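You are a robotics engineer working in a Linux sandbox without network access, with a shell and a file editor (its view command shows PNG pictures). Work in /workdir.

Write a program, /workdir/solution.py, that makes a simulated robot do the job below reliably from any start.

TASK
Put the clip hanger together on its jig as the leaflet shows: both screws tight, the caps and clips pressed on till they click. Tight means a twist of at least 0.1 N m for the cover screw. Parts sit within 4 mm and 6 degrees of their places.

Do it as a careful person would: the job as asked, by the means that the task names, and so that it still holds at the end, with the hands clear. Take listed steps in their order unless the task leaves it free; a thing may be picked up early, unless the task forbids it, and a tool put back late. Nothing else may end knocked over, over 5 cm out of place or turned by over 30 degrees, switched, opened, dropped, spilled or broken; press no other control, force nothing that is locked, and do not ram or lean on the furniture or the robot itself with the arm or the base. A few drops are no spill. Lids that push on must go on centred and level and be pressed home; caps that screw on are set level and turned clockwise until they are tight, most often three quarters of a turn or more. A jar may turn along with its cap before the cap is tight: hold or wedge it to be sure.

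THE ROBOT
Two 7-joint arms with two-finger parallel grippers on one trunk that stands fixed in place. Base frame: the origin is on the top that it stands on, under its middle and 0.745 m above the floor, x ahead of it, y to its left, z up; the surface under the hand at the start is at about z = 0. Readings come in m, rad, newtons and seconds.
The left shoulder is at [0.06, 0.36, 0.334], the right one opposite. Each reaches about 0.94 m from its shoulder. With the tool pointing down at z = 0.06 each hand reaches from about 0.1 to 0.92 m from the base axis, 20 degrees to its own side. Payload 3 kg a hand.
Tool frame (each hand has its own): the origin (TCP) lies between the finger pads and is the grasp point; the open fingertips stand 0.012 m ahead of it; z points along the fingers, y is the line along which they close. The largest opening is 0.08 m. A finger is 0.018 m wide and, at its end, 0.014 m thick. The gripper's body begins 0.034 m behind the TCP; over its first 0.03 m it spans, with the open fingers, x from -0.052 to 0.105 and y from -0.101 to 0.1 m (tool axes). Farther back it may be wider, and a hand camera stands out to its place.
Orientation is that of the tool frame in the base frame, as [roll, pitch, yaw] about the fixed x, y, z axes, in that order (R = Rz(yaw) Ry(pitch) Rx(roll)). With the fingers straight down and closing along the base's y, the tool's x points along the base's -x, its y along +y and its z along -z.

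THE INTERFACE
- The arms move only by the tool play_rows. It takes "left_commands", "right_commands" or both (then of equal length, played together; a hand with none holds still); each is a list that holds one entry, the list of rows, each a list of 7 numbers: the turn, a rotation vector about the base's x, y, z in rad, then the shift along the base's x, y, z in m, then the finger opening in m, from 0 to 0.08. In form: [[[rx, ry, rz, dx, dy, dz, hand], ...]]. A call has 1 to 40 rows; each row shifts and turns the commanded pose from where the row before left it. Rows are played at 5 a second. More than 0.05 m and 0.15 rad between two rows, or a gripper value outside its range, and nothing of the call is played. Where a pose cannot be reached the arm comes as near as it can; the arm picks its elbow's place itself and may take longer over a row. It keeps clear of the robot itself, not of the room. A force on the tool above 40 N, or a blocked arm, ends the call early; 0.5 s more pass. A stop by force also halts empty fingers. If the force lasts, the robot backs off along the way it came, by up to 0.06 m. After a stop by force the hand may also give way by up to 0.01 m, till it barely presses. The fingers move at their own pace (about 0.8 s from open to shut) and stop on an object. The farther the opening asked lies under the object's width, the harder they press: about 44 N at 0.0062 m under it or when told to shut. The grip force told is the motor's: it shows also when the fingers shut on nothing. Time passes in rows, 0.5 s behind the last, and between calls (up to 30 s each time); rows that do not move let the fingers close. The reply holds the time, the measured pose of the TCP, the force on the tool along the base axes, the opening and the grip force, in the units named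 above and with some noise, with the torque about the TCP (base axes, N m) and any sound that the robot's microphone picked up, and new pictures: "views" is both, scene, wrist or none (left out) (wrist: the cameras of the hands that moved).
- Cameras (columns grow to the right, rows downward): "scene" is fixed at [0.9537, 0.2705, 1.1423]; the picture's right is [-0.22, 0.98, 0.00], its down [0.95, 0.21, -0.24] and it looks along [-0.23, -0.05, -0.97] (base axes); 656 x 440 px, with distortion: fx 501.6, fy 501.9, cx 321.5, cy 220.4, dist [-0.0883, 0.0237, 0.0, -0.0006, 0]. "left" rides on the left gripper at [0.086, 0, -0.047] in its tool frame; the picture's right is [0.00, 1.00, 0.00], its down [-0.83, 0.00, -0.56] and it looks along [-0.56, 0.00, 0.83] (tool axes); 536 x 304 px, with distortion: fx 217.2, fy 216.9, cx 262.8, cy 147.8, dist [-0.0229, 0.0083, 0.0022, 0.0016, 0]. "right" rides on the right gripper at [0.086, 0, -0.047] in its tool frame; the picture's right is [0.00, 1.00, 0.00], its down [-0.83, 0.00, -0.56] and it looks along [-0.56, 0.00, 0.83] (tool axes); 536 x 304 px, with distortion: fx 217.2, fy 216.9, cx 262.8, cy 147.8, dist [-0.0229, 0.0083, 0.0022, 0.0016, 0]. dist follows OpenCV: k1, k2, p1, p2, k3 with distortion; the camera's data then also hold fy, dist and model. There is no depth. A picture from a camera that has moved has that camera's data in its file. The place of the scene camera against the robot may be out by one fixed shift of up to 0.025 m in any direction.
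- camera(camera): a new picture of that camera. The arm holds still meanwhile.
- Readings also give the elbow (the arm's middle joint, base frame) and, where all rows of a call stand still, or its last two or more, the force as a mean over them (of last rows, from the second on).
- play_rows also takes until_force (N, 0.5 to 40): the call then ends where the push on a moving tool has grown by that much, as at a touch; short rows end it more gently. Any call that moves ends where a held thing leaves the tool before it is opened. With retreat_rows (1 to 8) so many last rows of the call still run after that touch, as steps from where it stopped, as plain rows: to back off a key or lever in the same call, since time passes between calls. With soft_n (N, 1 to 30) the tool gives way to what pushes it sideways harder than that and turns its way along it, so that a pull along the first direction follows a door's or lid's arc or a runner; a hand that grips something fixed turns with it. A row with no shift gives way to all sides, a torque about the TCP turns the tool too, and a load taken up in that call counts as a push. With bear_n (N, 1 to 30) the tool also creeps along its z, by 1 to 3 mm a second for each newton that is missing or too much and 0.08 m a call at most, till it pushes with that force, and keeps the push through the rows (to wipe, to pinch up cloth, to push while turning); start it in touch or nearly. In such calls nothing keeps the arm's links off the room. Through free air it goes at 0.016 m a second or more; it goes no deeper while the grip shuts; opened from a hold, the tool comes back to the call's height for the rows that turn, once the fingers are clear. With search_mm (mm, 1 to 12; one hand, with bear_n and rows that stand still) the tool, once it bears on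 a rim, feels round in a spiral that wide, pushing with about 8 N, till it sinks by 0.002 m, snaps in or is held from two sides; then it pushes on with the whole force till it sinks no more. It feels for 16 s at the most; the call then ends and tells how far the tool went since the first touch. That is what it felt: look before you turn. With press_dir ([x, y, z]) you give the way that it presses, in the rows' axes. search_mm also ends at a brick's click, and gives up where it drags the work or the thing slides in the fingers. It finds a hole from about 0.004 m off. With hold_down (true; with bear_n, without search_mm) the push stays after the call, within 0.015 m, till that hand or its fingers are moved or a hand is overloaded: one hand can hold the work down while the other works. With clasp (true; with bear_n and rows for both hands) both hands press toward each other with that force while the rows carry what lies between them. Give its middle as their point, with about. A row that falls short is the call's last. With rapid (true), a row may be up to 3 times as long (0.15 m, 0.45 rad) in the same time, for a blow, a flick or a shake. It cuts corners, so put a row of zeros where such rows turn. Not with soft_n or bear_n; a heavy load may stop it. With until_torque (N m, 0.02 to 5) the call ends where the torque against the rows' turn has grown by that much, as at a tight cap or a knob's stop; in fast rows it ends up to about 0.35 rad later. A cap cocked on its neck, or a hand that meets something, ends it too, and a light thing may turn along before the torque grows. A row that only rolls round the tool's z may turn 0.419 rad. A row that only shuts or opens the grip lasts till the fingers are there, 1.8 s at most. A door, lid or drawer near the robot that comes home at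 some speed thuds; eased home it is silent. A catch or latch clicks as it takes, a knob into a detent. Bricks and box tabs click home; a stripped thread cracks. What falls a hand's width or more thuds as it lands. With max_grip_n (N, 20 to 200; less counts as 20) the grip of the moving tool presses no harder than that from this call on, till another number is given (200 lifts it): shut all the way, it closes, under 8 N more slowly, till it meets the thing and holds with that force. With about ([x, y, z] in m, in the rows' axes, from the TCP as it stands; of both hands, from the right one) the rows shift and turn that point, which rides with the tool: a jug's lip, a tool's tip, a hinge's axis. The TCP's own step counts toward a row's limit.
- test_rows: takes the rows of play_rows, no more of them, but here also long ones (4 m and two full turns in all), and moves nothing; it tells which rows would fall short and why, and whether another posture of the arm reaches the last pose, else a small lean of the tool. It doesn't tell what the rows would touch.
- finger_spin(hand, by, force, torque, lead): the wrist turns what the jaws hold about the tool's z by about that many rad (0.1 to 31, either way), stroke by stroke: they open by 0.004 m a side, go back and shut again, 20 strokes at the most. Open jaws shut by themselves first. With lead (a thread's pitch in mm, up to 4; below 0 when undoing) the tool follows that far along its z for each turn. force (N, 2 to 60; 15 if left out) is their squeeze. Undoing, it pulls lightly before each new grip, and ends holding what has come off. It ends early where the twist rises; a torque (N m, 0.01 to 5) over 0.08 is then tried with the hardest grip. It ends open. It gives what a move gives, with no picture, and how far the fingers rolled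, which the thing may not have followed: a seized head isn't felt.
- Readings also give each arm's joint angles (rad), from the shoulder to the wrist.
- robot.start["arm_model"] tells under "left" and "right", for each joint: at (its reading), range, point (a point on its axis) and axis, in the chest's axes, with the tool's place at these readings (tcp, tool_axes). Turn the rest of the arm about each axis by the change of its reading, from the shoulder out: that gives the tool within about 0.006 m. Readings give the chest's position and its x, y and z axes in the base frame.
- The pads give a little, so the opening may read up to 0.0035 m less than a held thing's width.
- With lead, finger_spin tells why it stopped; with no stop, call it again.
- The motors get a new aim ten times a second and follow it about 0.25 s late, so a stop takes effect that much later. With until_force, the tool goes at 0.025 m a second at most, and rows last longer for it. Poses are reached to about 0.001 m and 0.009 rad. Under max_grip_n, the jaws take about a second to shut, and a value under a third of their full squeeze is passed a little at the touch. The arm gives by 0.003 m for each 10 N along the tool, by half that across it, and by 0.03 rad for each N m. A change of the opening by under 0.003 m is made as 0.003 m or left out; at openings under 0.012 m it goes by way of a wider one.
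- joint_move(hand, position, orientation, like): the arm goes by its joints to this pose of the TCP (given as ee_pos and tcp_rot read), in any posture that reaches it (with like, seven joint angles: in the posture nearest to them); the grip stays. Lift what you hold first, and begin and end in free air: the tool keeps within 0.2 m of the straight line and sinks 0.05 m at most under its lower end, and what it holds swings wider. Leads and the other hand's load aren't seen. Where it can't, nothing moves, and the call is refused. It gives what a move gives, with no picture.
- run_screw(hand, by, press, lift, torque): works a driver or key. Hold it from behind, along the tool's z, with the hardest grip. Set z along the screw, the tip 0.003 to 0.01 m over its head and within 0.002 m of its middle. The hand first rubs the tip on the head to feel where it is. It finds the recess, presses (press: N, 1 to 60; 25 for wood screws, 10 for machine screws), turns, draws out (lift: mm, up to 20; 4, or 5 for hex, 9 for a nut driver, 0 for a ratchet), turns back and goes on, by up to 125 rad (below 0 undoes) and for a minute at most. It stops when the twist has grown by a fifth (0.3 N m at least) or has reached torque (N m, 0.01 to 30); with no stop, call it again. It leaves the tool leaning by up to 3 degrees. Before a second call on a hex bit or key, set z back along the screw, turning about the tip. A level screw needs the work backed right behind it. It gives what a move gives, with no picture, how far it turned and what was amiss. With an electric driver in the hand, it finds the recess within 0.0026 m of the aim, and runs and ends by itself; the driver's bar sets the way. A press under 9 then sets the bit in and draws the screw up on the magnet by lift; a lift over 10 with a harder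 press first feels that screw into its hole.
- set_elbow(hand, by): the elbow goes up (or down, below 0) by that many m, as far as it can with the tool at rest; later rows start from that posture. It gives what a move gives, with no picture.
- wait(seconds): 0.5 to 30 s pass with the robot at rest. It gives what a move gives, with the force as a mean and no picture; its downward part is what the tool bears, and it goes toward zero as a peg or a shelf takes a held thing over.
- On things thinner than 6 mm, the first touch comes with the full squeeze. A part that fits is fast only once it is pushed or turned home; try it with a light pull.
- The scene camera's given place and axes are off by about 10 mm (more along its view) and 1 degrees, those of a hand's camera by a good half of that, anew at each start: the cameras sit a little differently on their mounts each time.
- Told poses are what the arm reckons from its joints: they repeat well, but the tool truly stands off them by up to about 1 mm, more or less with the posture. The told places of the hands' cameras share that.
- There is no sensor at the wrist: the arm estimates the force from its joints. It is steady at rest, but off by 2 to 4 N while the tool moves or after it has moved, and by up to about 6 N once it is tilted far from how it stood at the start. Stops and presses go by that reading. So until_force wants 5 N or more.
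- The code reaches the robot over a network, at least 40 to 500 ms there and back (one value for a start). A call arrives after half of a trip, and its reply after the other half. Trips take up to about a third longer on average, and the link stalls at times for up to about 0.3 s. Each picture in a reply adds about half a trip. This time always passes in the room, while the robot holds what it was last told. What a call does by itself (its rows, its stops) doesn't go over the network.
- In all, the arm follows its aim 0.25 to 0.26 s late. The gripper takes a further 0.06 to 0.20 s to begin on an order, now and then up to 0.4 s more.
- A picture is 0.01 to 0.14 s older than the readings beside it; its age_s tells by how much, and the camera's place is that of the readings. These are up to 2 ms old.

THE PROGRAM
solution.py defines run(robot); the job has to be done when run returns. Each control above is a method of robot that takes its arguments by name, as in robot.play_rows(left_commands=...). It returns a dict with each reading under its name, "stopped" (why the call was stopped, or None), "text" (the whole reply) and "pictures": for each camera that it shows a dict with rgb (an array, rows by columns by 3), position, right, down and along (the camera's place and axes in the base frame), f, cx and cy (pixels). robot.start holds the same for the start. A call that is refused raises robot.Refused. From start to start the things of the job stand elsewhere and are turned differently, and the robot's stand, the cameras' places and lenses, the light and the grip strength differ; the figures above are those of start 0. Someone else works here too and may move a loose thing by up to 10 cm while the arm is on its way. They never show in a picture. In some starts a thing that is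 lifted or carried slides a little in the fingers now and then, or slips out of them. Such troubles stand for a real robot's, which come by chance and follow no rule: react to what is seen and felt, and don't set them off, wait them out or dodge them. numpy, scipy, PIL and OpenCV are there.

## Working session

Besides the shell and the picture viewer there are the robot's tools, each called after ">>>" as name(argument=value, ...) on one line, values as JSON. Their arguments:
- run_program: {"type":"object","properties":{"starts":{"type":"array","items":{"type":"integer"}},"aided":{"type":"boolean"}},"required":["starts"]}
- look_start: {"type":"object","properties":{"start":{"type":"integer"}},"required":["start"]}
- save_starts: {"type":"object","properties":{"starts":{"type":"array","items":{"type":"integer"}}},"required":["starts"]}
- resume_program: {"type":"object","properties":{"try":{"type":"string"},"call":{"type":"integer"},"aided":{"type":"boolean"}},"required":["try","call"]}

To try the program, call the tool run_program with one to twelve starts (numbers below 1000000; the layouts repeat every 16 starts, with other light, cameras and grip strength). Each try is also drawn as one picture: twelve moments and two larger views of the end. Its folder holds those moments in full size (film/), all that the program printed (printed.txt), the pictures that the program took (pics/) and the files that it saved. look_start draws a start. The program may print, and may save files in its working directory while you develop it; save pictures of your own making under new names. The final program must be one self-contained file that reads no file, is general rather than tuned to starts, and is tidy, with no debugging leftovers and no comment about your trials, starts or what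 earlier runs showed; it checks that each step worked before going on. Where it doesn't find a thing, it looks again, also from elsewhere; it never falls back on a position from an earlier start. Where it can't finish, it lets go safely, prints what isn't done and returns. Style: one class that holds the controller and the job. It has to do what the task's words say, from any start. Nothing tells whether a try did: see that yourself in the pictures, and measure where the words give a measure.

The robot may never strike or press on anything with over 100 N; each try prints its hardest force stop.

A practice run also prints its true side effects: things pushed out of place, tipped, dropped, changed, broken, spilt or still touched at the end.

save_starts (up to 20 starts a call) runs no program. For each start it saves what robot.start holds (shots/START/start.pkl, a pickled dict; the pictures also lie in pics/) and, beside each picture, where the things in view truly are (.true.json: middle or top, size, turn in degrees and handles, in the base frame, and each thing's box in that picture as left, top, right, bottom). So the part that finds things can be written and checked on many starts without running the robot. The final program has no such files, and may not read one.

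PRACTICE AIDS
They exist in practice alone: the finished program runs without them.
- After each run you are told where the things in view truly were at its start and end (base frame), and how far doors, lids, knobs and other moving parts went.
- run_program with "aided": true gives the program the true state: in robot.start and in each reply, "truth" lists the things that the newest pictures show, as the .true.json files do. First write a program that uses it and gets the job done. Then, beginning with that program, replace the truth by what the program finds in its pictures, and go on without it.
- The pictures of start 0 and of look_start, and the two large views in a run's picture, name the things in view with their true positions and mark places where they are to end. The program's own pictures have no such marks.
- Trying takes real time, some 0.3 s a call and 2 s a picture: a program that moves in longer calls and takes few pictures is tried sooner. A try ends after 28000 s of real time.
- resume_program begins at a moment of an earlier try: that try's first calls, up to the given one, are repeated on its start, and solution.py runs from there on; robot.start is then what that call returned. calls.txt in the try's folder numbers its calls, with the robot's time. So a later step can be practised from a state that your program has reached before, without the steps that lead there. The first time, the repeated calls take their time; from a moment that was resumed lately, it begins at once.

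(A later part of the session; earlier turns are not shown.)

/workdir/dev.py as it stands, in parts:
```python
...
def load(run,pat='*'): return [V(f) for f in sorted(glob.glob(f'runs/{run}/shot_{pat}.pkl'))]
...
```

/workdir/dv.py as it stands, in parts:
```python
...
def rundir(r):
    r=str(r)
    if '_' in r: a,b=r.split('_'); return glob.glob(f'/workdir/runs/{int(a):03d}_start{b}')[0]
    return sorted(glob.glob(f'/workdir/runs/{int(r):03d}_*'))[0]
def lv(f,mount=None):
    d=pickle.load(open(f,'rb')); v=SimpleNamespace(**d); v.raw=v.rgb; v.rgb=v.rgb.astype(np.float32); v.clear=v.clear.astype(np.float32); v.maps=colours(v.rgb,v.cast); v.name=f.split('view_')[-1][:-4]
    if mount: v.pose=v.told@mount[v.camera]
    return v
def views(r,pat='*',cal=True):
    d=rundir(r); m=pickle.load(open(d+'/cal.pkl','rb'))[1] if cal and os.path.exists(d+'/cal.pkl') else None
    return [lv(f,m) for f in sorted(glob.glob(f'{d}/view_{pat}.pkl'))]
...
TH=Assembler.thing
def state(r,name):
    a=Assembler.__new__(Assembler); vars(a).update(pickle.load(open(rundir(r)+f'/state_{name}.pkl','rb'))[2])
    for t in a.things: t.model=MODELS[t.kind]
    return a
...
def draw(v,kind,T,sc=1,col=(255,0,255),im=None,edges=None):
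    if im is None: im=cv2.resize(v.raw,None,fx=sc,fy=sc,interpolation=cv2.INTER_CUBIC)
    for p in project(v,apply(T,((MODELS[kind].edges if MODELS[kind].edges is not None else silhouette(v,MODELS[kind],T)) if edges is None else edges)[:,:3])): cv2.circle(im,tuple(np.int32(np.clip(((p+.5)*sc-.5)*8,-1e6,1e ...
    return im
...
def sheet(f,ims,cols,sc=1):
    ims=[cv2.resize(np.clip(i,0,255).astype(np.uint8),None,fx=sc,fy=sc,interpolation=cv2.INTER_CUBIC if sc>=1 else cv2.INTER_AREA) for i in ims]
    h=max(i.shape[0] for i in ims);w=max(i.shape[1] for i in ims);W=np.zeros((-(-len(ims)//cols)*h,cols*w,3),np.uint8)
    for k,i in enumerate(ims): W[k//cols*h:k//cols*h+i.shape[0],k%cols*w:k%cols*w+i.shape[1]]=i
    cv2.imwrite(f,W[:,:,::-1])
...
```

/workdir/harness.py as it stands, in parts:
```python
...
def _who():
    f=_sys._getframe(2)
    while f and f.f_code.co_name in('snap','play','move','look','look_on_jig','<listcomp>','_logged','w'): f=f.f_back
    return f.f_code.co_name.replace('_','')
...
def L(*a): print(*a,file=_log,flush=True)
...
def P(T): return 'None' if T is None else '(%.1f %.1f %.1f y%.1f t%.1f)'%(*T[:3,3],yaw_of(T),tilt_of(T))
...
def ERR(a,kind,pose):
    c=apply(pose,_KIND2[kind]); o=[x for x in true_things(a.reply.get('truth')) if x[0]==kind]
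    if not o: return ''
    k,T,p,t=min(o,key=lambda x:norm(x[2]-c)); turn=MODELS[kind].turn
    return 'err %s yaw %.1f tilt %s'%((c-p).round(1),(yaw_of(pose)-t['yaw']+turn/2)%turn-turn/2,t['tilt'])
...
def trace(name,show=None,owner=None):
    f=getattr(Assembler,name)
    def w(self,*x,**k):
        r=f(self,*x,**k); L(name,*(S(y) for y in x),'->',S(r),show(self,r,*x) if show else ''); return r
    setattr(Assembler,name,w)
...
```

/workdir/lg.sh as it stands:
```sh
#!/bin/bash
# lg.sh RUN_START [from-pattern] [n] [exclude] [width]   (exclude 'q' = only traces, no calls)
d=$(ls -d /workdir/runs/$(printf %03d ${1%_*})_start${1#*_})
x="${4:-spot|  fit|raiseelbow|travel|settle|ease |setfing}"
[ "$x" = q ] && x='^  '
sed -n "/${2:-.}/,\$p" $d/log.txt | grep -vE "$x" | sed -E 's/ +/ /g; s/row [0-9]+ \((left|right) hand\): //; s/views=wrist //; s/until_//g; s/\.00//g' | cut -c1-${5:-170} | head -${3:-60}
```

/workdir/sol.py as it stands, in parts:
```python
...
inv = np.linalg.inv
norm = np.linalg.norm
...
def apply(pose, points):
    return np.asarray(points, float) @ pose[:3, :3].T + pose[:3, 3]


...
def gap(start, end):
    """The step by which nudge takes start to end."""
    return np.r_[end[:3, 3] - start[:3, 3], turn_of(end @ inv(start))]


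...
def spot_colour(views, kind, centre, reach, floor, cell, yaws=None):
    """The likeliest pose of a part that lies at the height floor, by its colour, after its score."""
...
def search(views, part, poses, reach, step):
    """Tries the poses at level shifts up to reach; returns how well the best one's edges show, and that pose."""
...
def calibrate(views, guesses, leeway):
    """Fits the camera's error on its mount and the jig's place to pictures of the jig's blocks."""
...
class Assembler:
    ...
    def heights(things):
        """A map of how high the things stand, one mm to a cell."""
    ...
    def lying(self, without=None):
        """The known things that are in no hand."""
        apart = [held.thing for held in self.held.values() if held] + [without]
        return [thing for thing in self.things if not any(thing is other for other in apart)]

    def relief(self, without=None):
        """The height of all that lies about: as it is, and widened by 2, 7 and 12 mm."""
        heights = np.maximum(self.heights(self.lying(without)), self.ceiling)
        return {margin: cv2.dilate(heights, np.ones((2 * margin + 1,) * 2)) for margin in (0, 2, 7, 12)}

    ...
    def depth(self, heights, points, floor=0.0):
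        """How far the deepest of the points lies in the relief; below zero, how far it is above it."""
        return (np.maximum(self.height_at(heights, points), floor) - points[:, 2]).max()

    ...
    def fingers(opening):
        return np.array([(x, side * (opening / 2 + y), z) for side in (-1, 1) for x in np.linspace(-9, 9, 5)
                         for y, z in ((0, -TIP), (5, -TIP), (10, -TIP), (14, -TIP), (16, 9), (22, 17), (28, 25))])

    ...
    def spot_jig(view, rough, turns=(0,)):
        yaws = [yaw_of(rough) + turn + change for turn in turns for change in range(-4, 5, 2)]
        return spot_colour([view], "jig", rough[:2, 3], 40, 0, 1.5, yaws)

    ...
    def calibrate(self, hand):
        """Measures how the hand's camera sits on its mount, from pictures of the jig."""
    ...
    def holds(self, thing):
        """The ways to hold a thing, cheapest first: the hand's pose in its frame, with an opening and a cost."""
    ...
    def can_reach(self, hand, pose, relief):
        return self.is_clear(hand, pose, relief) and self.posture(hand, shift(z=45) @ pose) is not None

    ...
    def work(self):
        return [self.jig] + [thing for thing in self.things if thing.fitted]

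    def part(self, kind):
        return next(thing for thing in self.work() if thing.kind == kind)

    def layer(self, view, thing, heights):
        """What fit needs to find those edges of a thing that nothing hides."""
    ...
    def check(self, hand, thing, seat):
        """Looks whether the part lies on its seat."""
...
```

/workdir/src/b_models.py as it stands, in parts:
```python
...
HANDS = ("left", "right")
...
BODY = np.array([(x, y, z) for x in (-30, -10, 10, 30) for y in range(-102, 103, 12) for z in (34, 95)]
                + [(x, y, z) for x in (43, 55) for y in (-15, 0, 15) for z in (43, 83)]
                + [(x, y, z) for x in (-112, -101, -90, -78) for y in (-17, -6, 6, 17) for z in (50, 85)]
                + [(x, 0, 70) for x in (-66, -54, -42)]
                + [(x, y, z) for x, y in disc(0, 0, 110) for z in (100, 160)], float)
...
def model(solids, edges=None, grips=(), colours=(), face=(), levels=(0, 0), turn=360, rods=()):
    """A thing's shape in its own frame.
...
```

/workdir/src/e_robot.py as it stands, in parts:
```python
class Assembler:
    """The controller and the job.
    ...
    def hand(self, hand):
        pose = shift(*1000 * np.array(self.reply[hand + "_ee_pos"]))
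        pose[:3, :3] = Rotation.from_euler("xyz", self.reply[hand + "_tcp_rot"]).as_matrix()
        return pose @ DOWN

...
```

```bash
cd /workdir && cat >> harness.py <<'EOF'
_s=spot
def spot(views,kind,*x):
    r=_s(views,kind,*x); L('  spot',kind,'%.2f'%r[0],P(r[1])); return r
_f=fit
def fit(layers,pose,spread,reaches):
    r=_f(layers,pose,spread,reaches)
    if reaches[-1]==1.5: L('  fit',_who(),[len(l[2]) for l in layers],'%.2f'%r[1],gap(np.eye(4),inv(pose)@r[0]).round(2))
    return r
trace('measure',lambda a,r,t,p,v:ERR(a,t.kind,r[1]))
for _x in('inspect','pick','find_again','put_down','lower','feel','aim_at','insert','take','seek'): trace(_x)
trace('check',lambda a,r,h,t,s:t.kind+str(gap(np.eye(4),inv(s)@t.pose).round(1)))
EOF
./lg.sh 33_208 'STEP hook' 45 'raiseelbow|settle|ease |setfing' 150; cat dv.py
```

```text
STEP hook
 #107 359s travel l (480.5 -302.4 68.9 y-55.0 t0.4) w39.4 F [-1. 1. -0.] 
 #108 360s inspect l (480.9 -302.0 69.1 y-55.0 t0.3) w39.4 F [-1. 1. -0.] 
 #109 365s travel l (500.8 -293.0 61.8 y-3.4 t3.0) w30.4 F [-0. 3. 0.] 
 #110 366s pick l (500.7 -292.9 61.4 y-3.3 t2.9) w30.4 F [-0. 2. -0.] 
 #111 368s pick l (501.0 -293.7 47.2 y-3.3 t3.3) w30.4 F [ 1. 1. -2.] 
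 #112 370s pick l f=8 (500.3 -292.1 14.1 y-3.3 t3.3) w30.4 F [-2. 2. -2.] 
 #114 374s travel l (551.1 -132.8 44.3 y-1.9 t2.4) w0.0 F [ 1. 2. -2.] the held thing left the tool 
 #116 377s letgo l (551.3 -132.2 74.5 y-1.9 t2.4) w23.0 F [-1. 0. -1.] 
 #117 386s travel l (429.2 620.2 319.3 y0.1 t0.2) w23.0 F [ 0. 2. -1.] 
 #118 387s travel l (429.3 619.8 319.6 y-0.0 t0.2) w23.0 F [ 0. 2. -1.] 
 #119 394s travel r (554.8 -118.4 60.1 y24.0 t20.2) w18.3 F [-3. -1. 2.] 
 #120 395s inspect r (554.9 -118.8 60.4 y23.9 t20.1) w18.3 F [-3. -1. 2.] 
 #121 399s travel r (541.4 -182.3 64.3 y18.4 t19.9) w18.3 F [-2. 0. 1.] 
 #122 400s inspect r (541.4 -182.0 64.1 y18.4 t20.0) w18.3 F [-2. 0. 1.] 
 #123 404s travel r (540.7 -182.5 64.3 y18.4 t20.0) w18.3 F [-1. 0. 1.] 
 #124 405s inspect r (540.7 -182.5 64.3 y18.4 t20.0) w18.3 F [-2. 0. 1.] 
 #125 409s travel r (540.6 -182.4 64.3 y18.4 t20.0) w18.3 F [-2. 0. 1.] 
 #126 410s inspect r (540.6 -182.5 64.3 y18.4 t20.0) w18.3 F [-1. -0. 2.] 
 #127 414s travel r (540.6 -182.5 64.3 y18.4 t20.0) w18.3 F [-1. 0. 1.] 
 #128 416s inspect r (540.6 -182.5 64.3 y18.4 t20.0) w18.3 F [-1. 0. 1.] 
 #129 419s travel r (540.7 -182.4 64.3 y18.4 t20.0) w18.3 F [-1. 0. 1.] 
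 #130 421s inspect r (540.7 -182.5 64.3 y18.4 t20.0) w18.3 F [-1. 0. 2.] 
 #131 424s travel r (540.6 -182.5 64.3 y18.4 t20.0) w18.3 F [-2. 0. 1.] 
 #132 426s inspect r (540.7 -182.5 64.3 y18.4 t20.0) w18.3 F [-2. 0. 1.] 
 #133 430s travel r (540.7 -182.4 64.3 y18.4 t20.0) w18.3 F [-1. 0. 1.] 
 #134 431s inspect r (540.7 -182.5 64.3 y18.4 t20.0) w18.3 F [-2. 0. 1.] 
 #135 435s travel r (540.7 -182.5 64.3 y18.4 t20.0) w18.3 F [-1. 0. 1.] 
 #136 436s inspect r (540.7 -182.4 64.3 y18.4 t20.0) w18.3 F [-1. 0. 1.] 
 #137 440s travel r (540.6 -182.5 64.3 y18.4 t20.0) w18.3 F [-1. 0. 1.] 
 #138 441s inspect r (540.6 -182.5 64.3 y18.4 t20.0) w18.3 F [-1. 0. 1.] 
 #139 445s travel r (540.7 -182.5 64.3 y18.4 t20.0) w18.3 F [-2. 0. 1.] 
 #140 446s inspect r (540.7 -182.4 64.3 y18.4 t20.0) w18.3 F [-2. 0. 1.] 
 #141 450s travel r (540.6 -182.5 64.3 y18.4 t20.0) w18.3 F [-2. 0. 1.] 
 #142 452s inspect r (540.6 -182.5 64.3 y18.4 t20.0) w18.3 F [-2. 0. 1.] 
 #143 460s travel r (430.7 -480.4 320.4 y-0.3 t0.1) w18.3 F [-0. -2. 2.] 
END prep 73/238 yoke 106/353
import pickle,glob,sys,time,os
exec(open('/workdir/sol.py').read())
exec('import pickle as _pk\ndef P'+open('/workdir/harness.py').read().split('def P',1)[1])
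def rundir(r):
    r=str(r)
    if '_' in r: a,b=r.split('_'); return glob.glob(f'/workdir/runs/{int(a):03d}_start{b}')[0]
    return sorted(glob.glob(f'/workdir/runs/{int(r):03d}_*'))[0]
def lv(f,mount=None):
    d=pickle.load(open(f,'rb')); v=SimpleNamespace(**d); v.raw=v.rgb; v.rgb=v.rgb.astype(np.float32); v.clear=v.clear.astype(np.float32); v.maps=colours(v.rgb,v.cast); v.name=f.split('view_')[-1][:-4]
    if mount: v.pose=v.told@mount[v.camera]
    return v
def views(r,pat='*',cal=True):
    d=rundir(r); m=pickle.load(open(d+'/cal.pkl','rb'))[1] if cal and os.path.exists(d+'/cal.pkl') else None
    return [lv(f,m) for f in sorted(glob.glob(f'{d}/view_{pat}.pkl'))]
def seen(r): return pickle.load(open(rundir(r)+'/seen.pkl','rb'))
def jigof(r): return pickle.load(open(rundir(r)+'/cal.pkl','rb'))[0]
TH=Assembler.thing
def state(r,name):
    a=Assembler.__new__(Assembler); vars(a).update(pickle.load(open(rundir(r)+f'/state_{name}.pkl','rb'))[2])
    for t in a.things: t.model=MODELS[t.kind]
    return a
SURVEYS=['8_16','8_18','9_19','9_23','9_25','9_27','9_29']
def label(im,t): 
    im=np.ascontiguousarray(np.clip(im,0,255).astype(np.uint8)); cv2.putText(im,str(t),(3,14),0,0.45,(255,0,255),1); return im
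def draw(v,kind,T,sc=1,col=(255,0,255),im=None,edges=None):
    if im is None: im=cv2.resize(v.raw,None,fx=sc,fy=sc,interpolation=cv2.INTER_CUBIC)
    for p in project(v,apply(T,((MODELS[kind].edges if MODELS[kind].edges is not None else silhouette(v,MODELS[kind],T)) if edges is None else edges)[:,:3])): cv2.circle(im,tuple(np.int32(np.clip(((p+.5)*sc-.5)*8,-1e6,1e6))),4,col,-1,cv2.LINE_AA,3)
    return im
def crop(v,im,point,w,h,sc=1):
    c=(project(v,np.array(point,float)[None])[0]+.5)*sc
    return cv2.warpAffine(im,np.float32([[1,0,round(w/2-c[0])],[0,1,round(h/2-c[1])]]),(w,h))
def sheet(f,ims,cols,sc=1):
    ims=[cv2.resize(np.clip(i,0,255).astype(np.uint8),None,fx=sc,fy=sc,interpolation=cv2.INTER_CUBIC if sc>=1 else cv2.INTER_AREA) for i in ims]
    h=max(i.shape[0] for i in ims);w=max(i.shape[1] for i in ims);W=np.zeros((-(-len(ims)//cols)*h,cols*w,3),np.uint8)
    for k,i in enumerate(ims): W[k//cols*h:k//cols*h+i.shape[0],k%cols*w:k%cols*w+i.shape[1]]=i
    cv2.imwrite(f,W[:,:,::-1])
if __name__=='__main__' and sys.argv[0].endswith('dv.py'):
    r=sys.argv[1]; cols=int(sys.argv[2]); sc=float(sys.argv[3])
    vs=[v for q in r.split(',') for p in sys.argv[4:] for v in views(q,p)]
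    sheet('/workdir/v/a.png',[label(v.raw.copy(),v.name) for v in vs],cols,sc)
```

```bash
cd /workdir && ls runs/033_start208/view_* | tail -14 | xargs -n1 basename | tr '\n' ' ' && cat > t13.py <<'EOF'
exec(open('dv.py').read())
def rebuild(r,v,st='prep'):
    a=state(r,st); a.things=[TH(k,T) for k,T,f in v.things]
    for t,(k,T,f) in zip(a.things,v.things): t.fitted=f
    a.jig=[t for t in a.things if t.kind=='jig'][0]; a.held=dict.fromkeys(HANDS); return a
vs=views('33_208','*inspect'); v=vs[-1]; a=rebuild('33_208',v); t=[t for t in a.things if t.kind=='hook'][0]
print(P(t.pose),[x for x in v.truth if 'hook' in x['name']])
im=draw(v,'hook',t.pose,2); sheet('v/a.png',[im],1)
rel=a.relief(t)
for h in a.holds(t)[:40:3]:
    pose=t.pose@h.pose; f=np.vstack([a.fingers(h.opening),a.fingers(h.width)])
    print(P(pose),round(h.cost,1),a.depth(rel[2],apply(pose,f)).round(1),a.depth(rel[7],apply(pose,BODY)).round(1),a.can_reach('right',pose,rel))
EOF
python3 t13.py
```

```text
view_042_inspect.pkl view_043_pick.pkl view_044_inspect.pkl view_045_inspect.pkl view_046_inspect.pkl view_047_inspect.pkl view_048_inspect.pkl view_049_inspect.pkl view_050_inspect.pkl view_051_inspect.pkl view_052_inspect.pkl view_053_inspect.pkl view_054_inspect.pkl view_055_inspect.pkl (553.3 -193.8 10.0 y88.6 t7.7) [{'name': 'brass hook', 'centre': [0.508, -0.193, 0.011], 'size': [0.054, 0.121, 0.014], 'yaw': 88.0, 'tilt': 9, 'foot_top_z': [-0.005, 0.026]}]
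(535.5 -193.6 22.7 y-1.4 t7.7) 0.6 13.1 -34.9 True
(534.9 -193.7 26.7 y-1.4 t7.7) 1.4 9.1 -38.8 True
(532.5 -193.5 23.7 y-1.3 t2.6) 1.6 11.4 -33.8 True
(534.9 -193.7 26.7 y-1.4 t7.7) 1.9 9.2 -38.8 True
(538.1 -193.7 24.5 y-1.5 t17.7) 2.1 12.5 -37.0 False
(546.4 -193.9 24.2 y178.6 t7.7) 2.1 11.7 -33.7 True
(537.6 -193.8 28.4 y-1.5 t17.7) 2.4 8.5 -41.0 False
(532.2 -193.6 25.7 y-1.3 t2.6) 2.5 9.4 -35.8 True
(549.0 -194.0 25.9 y-1.5 t17.7) 2.6 11.0 -32.4 False
(549.0 -194.0 25.9 y178.5 t17.7) 2.6 11.0 -32.4 False
(537.6 -193.8 28.4 y-1.5 t17.7) 2.9 8.5 -41.0 False
(534.3 -193.6 27.0 y-1.2 t12.4) 3.0 9.4 -31.1 True
(535.8 -193.6 25.1 y-1.6 t27.7) 3.1 12.4 -17.1 False
(543.4 -193.8 25.2 y-1.3 t2.6) 3.1 9.9 -35.3 True
```

View /workdir/v/a.png

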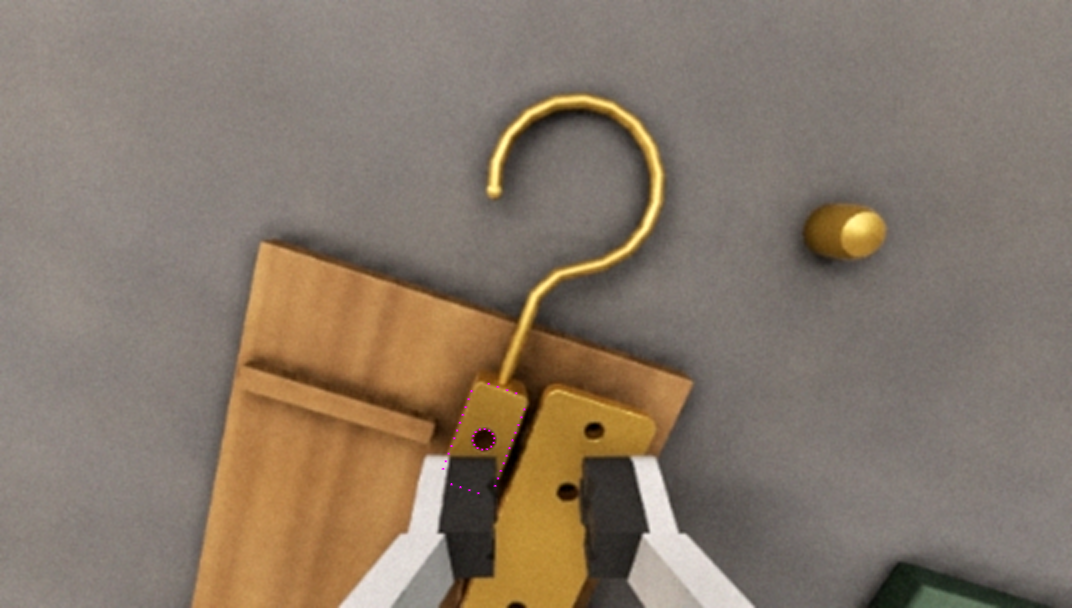

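```bash
cd /workdir && grep -h "left the tool" runs/033_*/log.txt /dev/null | cut -c1-80; grep -c "left the tool" runs/033_*/log.txt; ./lg.sh 33_209 'STEP leftarm' 34 'raiseelbow|settle|ease |setfing|park' 130
```

```text
   #114 374s travel l   (551.1 -132.8 44.3 y-1.9 t2.4) w0.0 F [ 1.  2. -2.] row 
   #86 268s travel r   (553.9 -92.2 25.8 y-179.9 t0.1) w5.9 F [-1.  2.  2.] row 
runs/033_start208/log.txt:1
runs/033_start209/log.txt:0
runs/033_start210/log.txt:0
runs/033_start211/log.txt:0
runs/033_start212/log.txt:0
runs/033_start213/log.txt:0
runs/033_start214/log.txt:1
runs/033_start215/log.txt:0
STEP leftarm
 #171 474s travel l (681.6 -86.2 102.5 y-39.8 t10.0) w41.8 F [1. 1. 2.] 
 #172 475s inspect l (681.7 -86.0 102.5 y-39.7 t10.0) w41.8 F [1. 1. 2.] 
 #173 481s travel l (600.3 -77.5 62.5 y158.1 t2.8) w49.7 F [0. 1. 2.] 
 #174 482s pick l (600.2 -77.4 62.2 y158.3 t2.8) w49.7 F [0. 1. 2.] 
 #175 483s pick l (600.4 -76.7 47.5 y158.2 t0.7) w49.7 F [-0. 1. 2.] 
 #176 486s pick l f=8 (600.2 -77.3 16.9 y158.2 t0.7) w49.7 F [ 0. -0. 3.] 
 #179 497s travel l (666.8 133.6 76.7 y90.0 t0.4) w35.8 F [-0. -0. 3.] 
 #180 498s aimat l (666.8 133.7 76.7 y90.0 t0.4) w35.8 F [-0. -0. 3.] 
 #181 499s insert l (667.0 133.4 57.7 y93.0 t0.6) w35.8 F [0. 0. 2.] 
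 #182 500s aimat l (667.0 133.2 58.0 y93.0 t0.5) w35.8 F [0. 0. 2.] 
 #185 509s lower l f=7 (666.4 134.1 32.9 y93.0 t0.3) w35.8 F [0. 1. 1.] TOUCH 
 #188 512s letgo l (665.8 133.5 63.0 y93.1 t0.3) w41.8 F [ 1. -0. -1.] 
 #190 518s travel l (701.7 121.8 123.4 y-0.2 t19.9) w41.8 F [2. 0. 0.] 
 #191 519s review l (701.7 121.8 123.5 y-0.2 t19.9) w41.8 F [2. 0. 0.] 
 #192 521s travel l (718.0 64.1 117.7 y-17.5 t19.7) w41.8 F [0. 1. 2.] 
 #193 522s inspect l (718.0 64.4 117.6 y-17.5 t19.6) w41.8 F [-0. 1. 2.] 
 #194 528s travel l (665.1 132.4 80.6 y90.2 t2.2) w49.7 F [0. 1. 2.] 
 #195 529s pick l (665.1 132.4 80.7 y90.1 t2.2) w49.7 F [0. 1. 2.] 
 #196 530s pick l (667.1 135.4 62.3 y90.1 t0.1) w49.7 F [-1. 1. 2.] 
 #197 532s pick l f=8 (667.0 135.9 31.9 y90.1 t0.1) w49.7 F [ 0. -0. 2.] 
 #199 535s travel l (666.9 136.0 75.5 y89.8 t0.2) w35.6 F [-0. 0. 0.] 
 #200 536s aimat l (666.8 136.0 75.4 y89.8 t0.2) w35.6 F [-0. 0. 0.] 
 #201 537s insert l (666.0 136.2 55.1 y90.8 t0.3) w35.6 F [1. 1. 1.] 
 #202 538s aimat l (665.9 136.1 55.3 y90.8 t0.3) w35.6 F [1. 1. 1.] 
 #205 546s lower l f=7 (665.6 136.1 31.6 y91.2 t0.1) w35.6 F [3. 1. 2.] TOUCH 
 #208 550s letgo l (665.7 135.8 62.1 y91.2 t0.1) w41.6 F [1. 0. 2.] 
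 #209 554s travel l (701.9 121.9 124.6 y-0.3 t19.8) w41.6 F [-1. 2. -1.] 
 #210 554s review l (701.8 121.9 124.4 y-0.2 t19.8) w41.6 F [-1. 2. -1.] 
 #211 556s travel l (717.0 65.5 118.0 y-17.6 t19.8) w41.6 F [-1. -1. 2.] 
 #212 557s inspect l (717.1 65.2 118.5 y-17.5 t19.7) w41.6 F [-1. -1. 2.] 
 #213 563s travel l (664.8 132.6 81.4 y89.8 t2.1) w49.6 F [1. 1. 4.] 
 #214 564s pick l (664.8 132.5 81.5 y89.7 t2.1) w49.6 F [1. 2. 4.] 
 #215 565s pick l (665.5 135.5 61.5 y90.2 t0.2) w49.6 F [-0. 1. 3.] 
```

```bash
cd /workdir && cat >> dv.py <<'EOF'
def rebuild(r,v,st='prep'):
    a=state(r,st); a.things=[TH(k,T) for k,T,f in v.things]
    for t,(k,T,f) in zip(a.things,v.things): t.fitted=f
    a.jig=[t for t in a.things if t.kind=='jig'][0]; a.held=dict.fromkeys(HANDS); a.reply={'truth':v.truth}
    for h,(k,T) in v.held.items(): a.held[h]=SimpleNamespace(thing=min((t for t in a.things if t.kind==k and not t.fitted),key=lambda t:norm(t.pose[:3,3]-v.hand[:3,3])),pose=T,width=v.width)
    return a
def at(r,call): return [v for v in (lv(f) for f in sorted(glob.glob(rundir(r)+'/view_*.pkl')) if pickle.load(open(f,'rb'))['call']==call)][0]
def L(*a): pass
EOF
sed -i "s/^exec('import pickle as _pk.*/exec('import pickle as _pk\\\\ndef P'+open('\/workdir\/harness.py').read().split('def P',1)[1].split('_s=spot')[0])/" dv.py && sed -n 3p dv.py && cat > t13.py <<'EOF'
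exec(open('dv.py').read())
ims=[]
for c in(191,210):
    v=at('33_209',c); a=rebuild('33_209',v); t=a.part('left arm'); seat=t.pose.copy()
    a.look_on_jig=lambda *x,**k:[v]
    before=[(o.kind,o.pose.copy()) for o in a.work()]
    print(a.check('left',t,seat),P(seat),P(t.pose),ERR(a,'left arm',t.pose))
    l=a.layer(v,t,a.heights(a.lying())); pose,share=fit([l],t.pose,(2,2,1,1,1,2),(4,2.5,1.5)); print(share,len(l[2]),np.abs(apply(pose,t.model.skin)-apply(seat,t.model.skin)).max(0))
    for o,(k,T) in zip(a.work(),before): print(o.kind,P(T),P(o.pose),ERR(a,o.kind,o.pose) if o.kind!='jig' else '')
    ims.append(draw(v,'left arm',t.pose,2,edges=l[2]))
sheet('v/a.png',ims[:1],1)
EOF
python3 t13.py
```

```text
exec('import pickle as _pk\ndef P'+open('/workdir/harness.py').read().split('def P',1)[1].split('_s=spot')[0])
False (664.9 170.7 16.0 y90.1 t0.0) (664.9 169.4 19.9 y90.4 t0.3) err [0.1 0.2 3.9] yaw 0.4 tilt 0
0.8896874321311974 124 [0.95475194 1.32568268 5.11175681]
jig (664.9 170.8 0.0 y89.9 t0.0) (664.9 170.8 0.0 y89.9 t0.0) 
yoke (664.9 170.7 12.0 y-89.9 t0.0) (665.4 170.3 12.0 y-90.0 t0.0) err [ 0.4  1.3 -0.5] yaw -0.0 tilt 0
right arm (665.2 171.0 16.0 y89.7 t0.0) (665.2 170.8 16.0 y89.5 t0.0) err [ 0.5  1.1 -0.5] yaw -0.5 tilt 0
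hook (664.9 170.7 16.0 y90.1 t0.0) (665.2 170.3 16.0 y89.3 t0.0) err [ 1.7  0.9 -0. ] yaw -0.7 tilt 0
False (665.4 170.3 16.0 y90.0 t0.0) (664.5 169.7 19.7 y90.2 t0.4) err [0.3 0.4 3.8] yaw 0.2 tilt 0
0.8880307412505303 124 [0.89715985 0.59535099 5.25057994]
jig (664.9 170.8 0.0 y89.9 t0.0) (664.9 170.8 0.0 y89.9 t0.0) 
yoke (665.4 170.3 12.0 y-90.0 t0.0) (664.9 170.5 12.0 y-90.2 t0.0) err [-0.1  1.5 -0.5] yaw -0.2 tilt 0
right arm (665.2 170.8 16.0 y89.5 t0.0) (665.1 171.0 16.0 y89.6 t0.0) err [ 0.3  1.3 -0.5] yaw -0.4 tilt 0
hook (665.4 170.3 16.0 y90.0 t0.0) (665.3 170.5 16.0 y89.8 t0.0) err [ 0.8  0.6 -0. ] yaw -0.2 tilt 0
```

View /workdir/v/a.png

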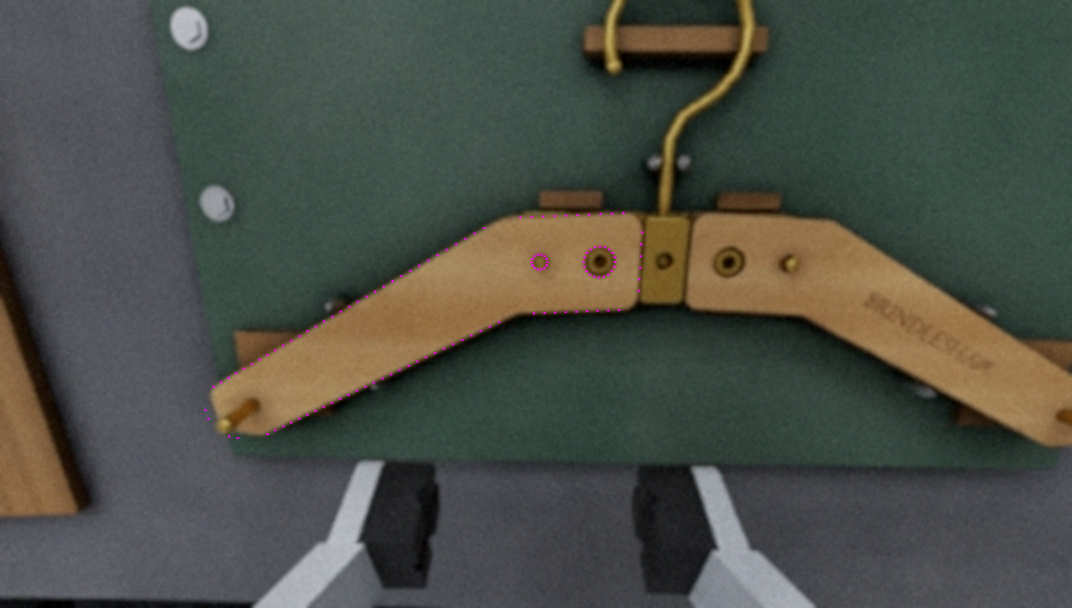

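```bash
cd /workdir && cat > t13.py <<'EOF'
exec(open('dv.py').read())
vs=views('33_210','*calib*'); print([(v.name[:3],v.camera[0]) for v in vs])
vs=[v for v in vs if v.camera=='left'][:7]
jig=[T for k,T,f in vs[0].things if k=='jig'][0]; print(P(jig))
g=[Assembler.spot_jig(v,jig) for v in vs]; print([('%.2f'%s,P(T)) for s,T in g])
m,p,e=calibrate(vs,[T for s,T in g],20); print(gap(np.eye(4),m).round(2),P(p),e)
sheet('v/a.png',[draw(v,'jig',p,1) for v in vs[:6]],2)
EOF
python3 t13.py
```

```text
[('009', 'r'), ('010', 'r'), ('011', 'r'), ('012', 'r'), ('013', 'r'), ('014', 'r'), ('015', 'r'), ('016', 'l'), ('017', 'l'), ('018', 'l'), ('019', 'l'), ('020', 'l'), ('021', 'l'), ('022', 'l'), ('023', 'l'), ('024', 'l'), ('025', 'l'), ('026', 'l'), ('027', 'l'), ('028', 'l'), ('029', 'l'), ('030', 'l'), ('031', 'l'), ('032', 'l'), ('033', 'l'), ('034', 'l'), ('035', 'l'), ('036', 'l')]
(660.4 170.4 0.0 y90.0 t0.0)
[('0.33', '(674.7 154.4 0.0 y86.0 t0.0)'), ('0.27', '(659.7 176.5 0.0 y88.0 t0.0)'), ('0.28', '(661.2 162.7 0.0 y90.0 t0.0)'), ('0.31', '(653.7 155.9 0.0 y94.0 t0.0)'), ('0.27', '(673.2 163.0 0.0 y88.0 t0.0)'), ('0.32', '(652.2 179.9 0.0 y86.0 t0.0)'), ('0.24', '(659.7 144.7 0.0 y90.0 t0.0)')]
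[-8.45  4.29 14.32 -0.2   2.24 -0.67] (665.2 168.0 0.0 y89.6 t0.0) 1.4775074273378124
```

View /workdir/v/a.png

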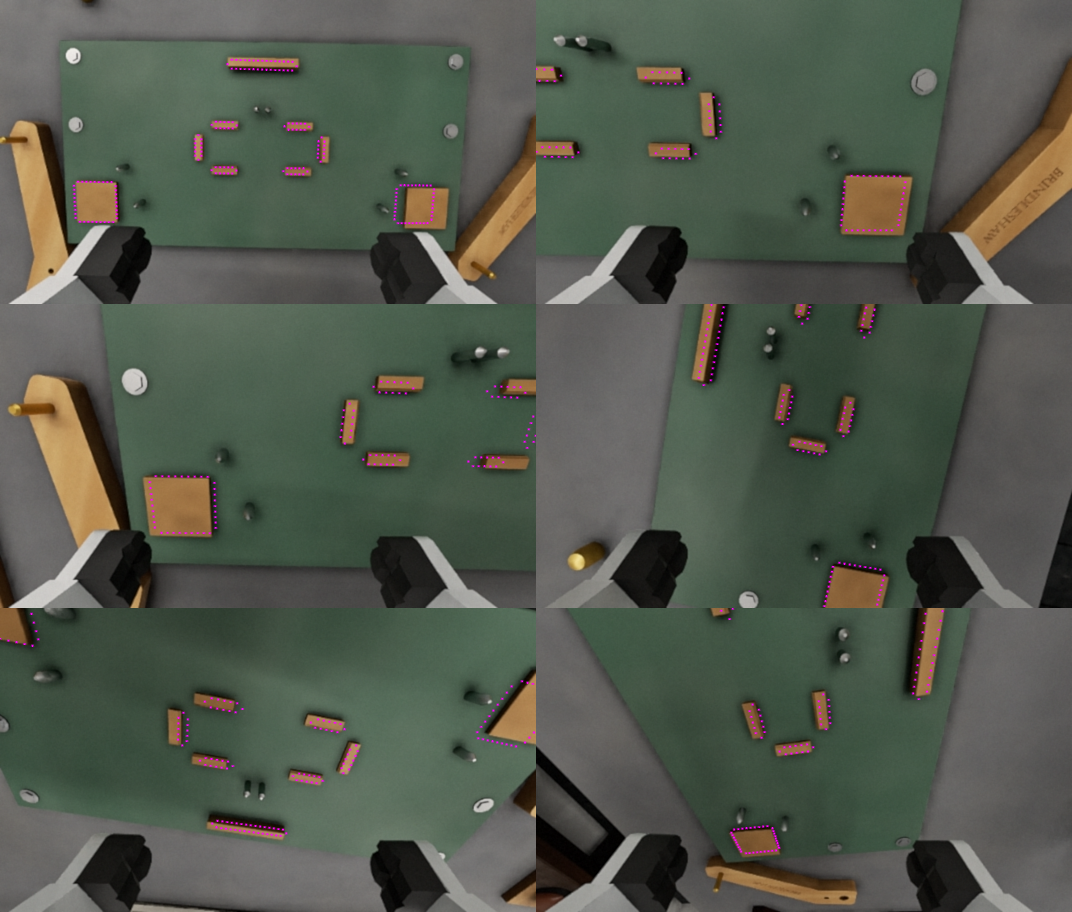

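```bash
cd /workdir && cat > t13.py <<'EOF'
exec(open('dv.py').read())
vs=views('33_210','*calib*')
vs=[v for v in vs if v.camera=='left'][:7]
jig=[T for k,T,f in vs[0].things if k=='jig'][0]; print(P(jig),vs[0].cast)
for v in vs:
    print([('%.2f'%spot_colour([v],'jig',jig[:2,3],40,z,1.5,[86,88,90,92,94])[0]) for z in(-18,-12,-6,0,6,12,18)])
sheet('v/a.png',[255*np.dstack([v.maps['wood'],v.maps['brass'],v.maps['brown']]) for v in vs[:2]],2)
EOF
python3 t13.py
```

```text
(660.4 170.4 0.0 y90.0 t0.0) [0.01848888 0.0170269 ]
['0.38', '0.37', '0.35', '0.33', '0.41', '0.57', '0.74']
['0.31', '0.30', '0.29', '0.27', '0.29', '0.34', '0.36']
['0.30', '0.28', '0.28', '0.28', '0.30', '0.34', '0.37']
['0.32', '0.31', '0.31', '0.31', '0.31', '0.34', '0.41']
['0.27', '0.28', '0.28', '0.27', '0.30', '0.38', '0.47']
['0.35', '0.34', '0.35', '0.32', '0.36', '0.42', '0.44']
['0.32', '0.30', '0.27', '0.24', '0.29', '0.49', '0.38']
```

View /workdir/v/a.png

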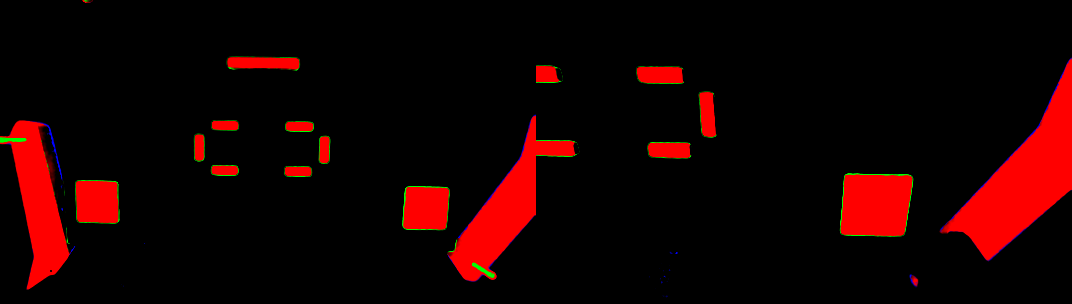

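```bash
cd /workdir && ./lg.sh 33_211 'STEP bar' 30 'raiseelbow|settle|ease |setfing|park|aimat' 130;  ./lg.sh 33_212 'STEP bar' 50 'raiseelbow|settle|ease |setfing|park|aimat|travel' 130
```

```text
STEP bar
 #494 1330s travel l (786.5 561.0 145.7 y4.8 t10.0) w20.1 F [-2. 2. 1.] {'hardest press of base, trunk or arm so far': '39 N', 'st
 #495 1331s inspect l (786.5 561.0 146.0 y4.7 t10.0) w20.1 F [-2. 2. 1.] {'hardest press of base, trunk or arm so far': '39 N', 's
 #496 1338s travel l (815.1 563.2 57.2 y95.1 t0.2) w28.1 F [0. 1. 0.] {'hardest press of base, trunk or arm so far': '39 N', 'stop
 #497 1338s pick l (815.1 563.2 57.5 y95.1 t0.2) w28.1 F [0. 1. 0.] {'hardest press of base, trunk or arm so far': '39 N', 'stops 
 #498 1340s pick l (816.0 563.3 42.7 y95.1 t0.2) w28.1 F [-0. -0. 0.] {'hardest press of base, trunk or arm so far': '39 N', 'stop
 #499 1342s pick l f=8 (815.4 564.0 12.4 y95.1 t0.2) w28.1 F [-0. 3. 1.] {'hardest press of base, trunk or arm so far': '39 N', 's
 #502 1348s travel l (752.3 172.7 85.0 y89.6 t0.2) w13.3 F [ 1. -1. -1.] {'hardest press of base, trunk or arm so far': '39 N', 's
 #504 1350s insert l (754.4 170.9 68.9 y89.6 t0.2) w13.3 F [ 2. -1. -1.] {'hardest press of base, trunk or arm so far': '39 N', 's
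 #508 1357s lower l f=7 (753.9 170.6 59.9 y89.9 t0.1) w13.3 F [-0. 2. -0.] TOUCH {'hardest press of base, trunk or arm so far': '3
 #510 1376s feel l bear_n=10 search_=3 press_d=[0 0 -1] (753.5 171.3 42.0 y89.7 t1.4) w13.3 F [-5. 5. 6.] {'the left tool went sin
 #512 1379s letgo l (753.5 169.6 68.5 y89.7 t1.4) w19.4 F [ 0. 1. -1.] {'hardest press of base, trunk or arm so far': '39 N', 'sto
 #513 1383s travel l (724.2 169.5 127.9 y-0.1 t19.9) w19.4 F [1. 0. 0.] {'hardest press of base, trunk or arm so far': '39 N', 'st
 #514 1384s review l (724.2 169.4 128.0 y-0.0 t19.9) w19.4 F [1. 0. 0.] {'hardest press of base, trunk or arm so far': '39 N', 'st
 #515 1386s travel l (747.2 168.8 176.7 y-0.6 t19.7) w19.4 F [0. 1. 1.] {'hardest press of base, trunk or arm so far': '39 N', 'st
 #516 1387s inspect l (747.2 168.8 176.7 y-0.5 t19.7) w19.4 F [0. 1. 1.] {'hardest press of base, trunk or arm so far': '39 N', 's
 #517 1396s travel l (751.6 168.8 88.8 y89.5 t0.3) w28.1 F [0. 0. 1.] {'hardest press of base, trunk or arm so far': '39 N', 'stop
 #518 1397s pick l (751.6 168.9 88.6 y89.5 t0.3) w28.1 F [-0. 0. 1.] {'hardest press of base, trunk or arm so far': '39 N', 'stops
 #519 1398s pick l (752.3 168.6 74.2 y89.5 t0.2) w28.1 F [ 0. -1. 2.] {'hardest press of base, trunk or arm so far': '39 N', 'stop
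 #520 1401s pick l f=8 (752.1 169.2 43.0 y89.5 t0.3) w28.1 F [-0. -1. -1.] {'hardest press of base, trunk or arm so far': '39 N', 
 #522 1403s travel l (751.1 168.4 85.9 y89.9 t0.1) w13.3 F [-0. 1. 0.] {'hardest press of base, trunk or arm so far': '39 N', 'sto
 #524 1405s insert l (750.6 167.6 68.8 y89.9 t0.4) w13.3 F [ 0. 0. -2.] {'hardest press of base, trunk or arm so far': '39 N', 'st
 #528 1415s lower l f=7 (752.8 169.2 43.4 y90.0 t0.3) w13.3 F [-1. 2. 1.] TOUCH {'hardest press of base, trunk or arm so far': '39
 #531 1418s letgo l (752.3 168.9 74.6 y90.0 t0.3) w19.4 F [-2. -0. -1.] {'hardest press of base, trunk or arm so far': '39 N', 'st
 #532 1422s travel l (724.3 170.0 128.8 y0.2 t19.7) w19.4 F [1. 1. 0.] {'hardest press of base, trunk or arm so far': '39 N', 'sto
 #533 1423s review l (724.3 170.1 128.6 y0.2 t19.7) w19.4 F [1. 1. 1.] {'hardest press of base, trunk or arm so far': '39 N', 'sto
 #534 1425s travel l (746.1 171.6 177.3 y0.2 t19.7) w19.4 F [ 1. -0. -1.] {'hardest press of base, trunk or arm so far': '39 N', '
 #535 1426s inspect l (746.1 171.6 177.3 y0.2 t19.7) w19.4 F [ 1. -0. -1.] {'hardest press of base, trunk or arm so far': '39 N', 
 #536 1435s travel l (751.8 170.3 88.0 y90.2 t0.2) w28.1 F [-0. 1. -2.] {'hardest press of base, trunk or arm so far': '39 N', 'st
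 #537 1436s pick l (751.7 169.9 88.0 y90.1 t0.2) w28.1 F [-0. 1. -1.] {'hardest press of base, trunk or arm so far': '39 N', 'stop
STEP bar
 #427 1230s inspect l (652.3 529.8 146.2 y90.3 t19.9) w20.1 F [-0. -2. 0.] 
 #430 1239s pick l (598.1 534.7 59.1 y0.1 t10.1) w28.1 F [ 0. -1. -2.] 
 #431 1240s pick l (598.5 534.7 45.2 y0.1 t10.1) w28.1 F [-2. -1. -2.] 
 #432 1243s pick l f=8 (599.0 534.8 14.1 y0.1 t10.1) w28.1 F [-0. -1. -1.] 
 #435 1248s putdown l f=6 (583.5 525.6 13.9 y0.0 t10.1) w13.2 F [-1. -1. -2.] TOUCH 
 #438 1252s letgo l (583.1 525.0 43.6 y0.0 t10.1) w21.1 F [-1. -1. -2.] 
ferry left [(725.1 168.8 30.0 y89.9 t0.0)] -> None 
 #440 1257s inspect l (635.3 520.3 147.2 y90.1 t20.3) w21.1 F [-2. -0. -0.] 
 #442 1269s pick l (580.4 524.3 58.3 y-179.9 t0.2) w28.1 F [ 0. -1. 0.] 
 #443 1271s pick l (580.5 524.8 43.9 y-179.9 t0.2) w28.1 F [-0. -2. -0.] 
 #444 1273s pick l f=8 (580.2 525.2 13.0 y-179.9 t0.3) w28.1 F [ 1. -2. 1.] 
 #449 1285s insert l (753.7 212.3 66.7 y89.6 t0.2) w13.2 F [-1. -1. -2.] 
 #453 1293s lower l f=7 (754.0 212.1 62.3 y90.3 t0.1) w13.2 F [0. 0. 1.] TOUCH 
 #455 1298s feel l bear_n=10 search_=3 press_d=[0 0 -1] (751.5 210.8 48.9 y90.1 t3.0) w13.2 F [ 0. -1. 1.] SANK {'the left tool we
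 #456 1305s feel l bear_n=10 search_=3 press_d=[0 0 -1] (750.7 212.4 42.4 y94.1 t2.3) w13.2 F [-0. -1. 1.] SANK {'the left tool we
 #458 1308s letgo l (751.3 212.6 72.1 y94.1 t2.3) w19.1 F [ 0. -1. -2.] 
 #461 1314s review l (725.3 168.7 128.6 y0.1 t19.9) w19.1 F [ 2. 0. -0.] 
 #463 1317s inspect l (747.3 174.8 173.3 y0.6 t20.2) w19.1 F [ 0. -1. -1.] 
 #465 1323s findagain l (732.9 176.0 231.4 y-15.5 t20.3) w19.1 F [ 1. 0. -0.] 
 #467 1332s findagain l (733.6 170.9 231.7 y54.5 t20.1) w19.1 F [-1. -1. 0.] 
 #469 1340s survey l (771.8 308.9 184.7 y0.2 t9.8) w19.1 F [-0. -1. -1.] 
 #471 1343s survey l (594.5 309.0 188.1 y0.2 t19.8) w19.1 F [ 3. -1. -0.] 
 #473 1349s survey l (383.4 309.3 187.8 y0.2 t19.8) w19.1 F [1. 0. 1.] 
 #475 1355s survey l (384.0 599.1 188.0 y0.1 t20.0) w19.1 F [ 1. -2. -0.] 
 #477 1359s survey l (593.0 598.8 187.9 y0.1 t20.0) w19.1 F [-1. -1. 0.] 
 #479 1363s survey l (771.3 598.8 184.8 y0.2 t9.9) w19.1 F [-1. -1. -0.] 
 #483 1376s survey r (740.6 29.0 176.7 y0.0 t0.3) w17.5 F [ 0. -0. 1.] 
 #485 1380s survey r (594.6 28.2 188.9 y0.1 t20.0) w17.5 F [ 1. 1. -1.] 
 #487 1384s survey r (384.7 28.7 188.8 y-0.1 t20.0) w17.5 F [1. 1. 0.] 
 #490 1389s survey r (384.7 -261.4 188.8 y-0.0 t19.9) w17.5 F [ 0. 2. -0.] 
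 #492 1393s survey r (594.1 -261.7 189.2 y-0.0 t19.9) w17.5 F [-0. 1. 0.] 
 #494 1397s survey r (771.7 -262.2 185.6 y-0.0 t10.1) w17.5 F [0. 2. 0.] 
survey -> None 
 #497 1428s inspect l (783.4 157.4 159.6 y30.7 t20.0) w19.1 F [ 1. -1. 2.] 
 #499 1436s findagain l (737.1 162.2 213.7 y-15.9 t9.9) w19.1 F [ 1. -1. -0.] 
 #501 1445s findagain l (771.9 147.7 218.1 y54.0 t19.8) w19.1 F [-1. -2. 2.] 
 #503 1454s survey l (772.0 307.8 185.8 y0.2 t9.8) w19.1 F [ 0. -2. -0.] 
 #505 1458s survey l (594.3 308.4 188.5 y0.1 t19.9) w19.1 F [ 2. -2. 1.] 
 #507 1464s survey l (384.2 308.1 188.4 y0.1 t19.9) w19.1 F [ 0. -2. 0.] 
 #509 1470s survey l (384.4 598.3 188.9 y0.1 t19.9) w19.1 F [ 1. -2. -0.] 
 #511 1474s survey l (593.9 598.0 188.9 y0.1 t19.9) w19.1 F [ 0. -2. 1.] 
 #513 1478s survey l (771.4 598.4 185.4 y-0.1 t9.8) w19.1 F [-0. -2. -1.] 
 #516 1490s survey r (740.2 28.7 178.4 y0.2 t0.1) w17.5 F [ 1. -0. 1.] 
 #518 1494s survey r (594.2 29.4 188.1 y-0.4 t19.7) w17.5 F [-0. 1. 0.] 
 #521 1498s survey r (384.1 29.1 187.6 y-0.4 t19.7) w17.5 F [-1. 0. 0.] 
 #524 1504s survey r (383.6 -260.9 187.3 y-0.3 t19.6) w17.5 F [-0. -0. 1.] 
 #526 1508s survey r (593.9 -261.5 187.9 y-0.4 t19.6) w17.5 F [0. 1. 0.] 
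 #528 1512s survey r (770.7 -260.9 184.7 y-0.3 t10.0) w17.5 F [ 0. -1. -1.] 
survey -> None 
```

```bash
cd /workdir && for s in 208 209 210 211 212 213 214 215; do echo "== $s"; f=runs/033_start$s/log.txt; n=$(grep -n "hardest press" $f | head -1 | cut -d: -f1); [ -n "$n" ] && sed -n "$((n-2)),$((n+1))p" $f | sed -E 's/ +/ /g' | cut -c1-330; done; python3 - <<'EOF'
import re,glob,collections
c=collections.Counter()
for f in glob.glob('/workdir/runs/033*/log.txt'):
    for l in open(f):
        m=re.search(r"\{('.*)\}\s*$",l)
        if m:
            try:
                for k,v in eval('{'+m.group(1)+'}').items(): c[re.sub(r'-?[\d.]+','#',k+': '+str(v))[:170]]+=1
            except Exception as e: pass
for k,n in c.most_common(): print(n,k)
EOF
```

```text
== 208
== 209
== 210
== 211
 #240 628s pick l views=wrist (603.8 -106.8 59.9 y26.3 t44.8) w25.5 F [0. 0. 0.] 
 #241 629s pick l (601.7 -106.2 46.0 y27.0 t45.3) w25.5 F [ 1. -1. 2.] 
 #242 632s pick l until_f=8 (604.4 -107.7 22.8 y26.7 t44.9) w25.5 F [ 0. -1. 0.] row 8 (left hand): the arm was blocked (upper arm on something outside) {'the left upper arm leant on something, up to 39 N': '', 'hardest press of base, trunk or arm so far': '39 N', 'stops so far': 1}
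 #243 632s ease l (605.8 -107.8 25.3 y26.7 t44.8) w25.5 F [-0. -1. 1.] {'the left upper arm leant on something, up to 30 N': '', 'hardest press of base, trunk or arm so far': '39 N', 'stops so far': 1}
== 212
== 213
== 214
== 215
1109 stops so far: #, the hardest at # N
467 stops so far: #
348 hardest press of base, trunk or arm so far: # N
248 left hand out of reach, approached as far as the arm can: row #
85 right hand out of reach, approached as far as the arm can: row #
56 left hand out of reach, approached as far as the arm can: row # (row #: joint # at its end (# is at the shoulder); short by # m and # rad)
52 the left tool went since the first touch: [#, #, #]
22 fingers rolled: #
22 strokes: #
6 left hand out of reach, approached as far as the arm can: row # (row #: the arm is stretched; short by # m and # rad)
5 the left forearm leant on something, up to # N: 
4 the left upper arm leant on something, up to # N: 
3 heard: snap
1 right hand out of reach, approached as far as the arm can: row # (row #: the arm would meet the other arm; short by # m and # rad)
```

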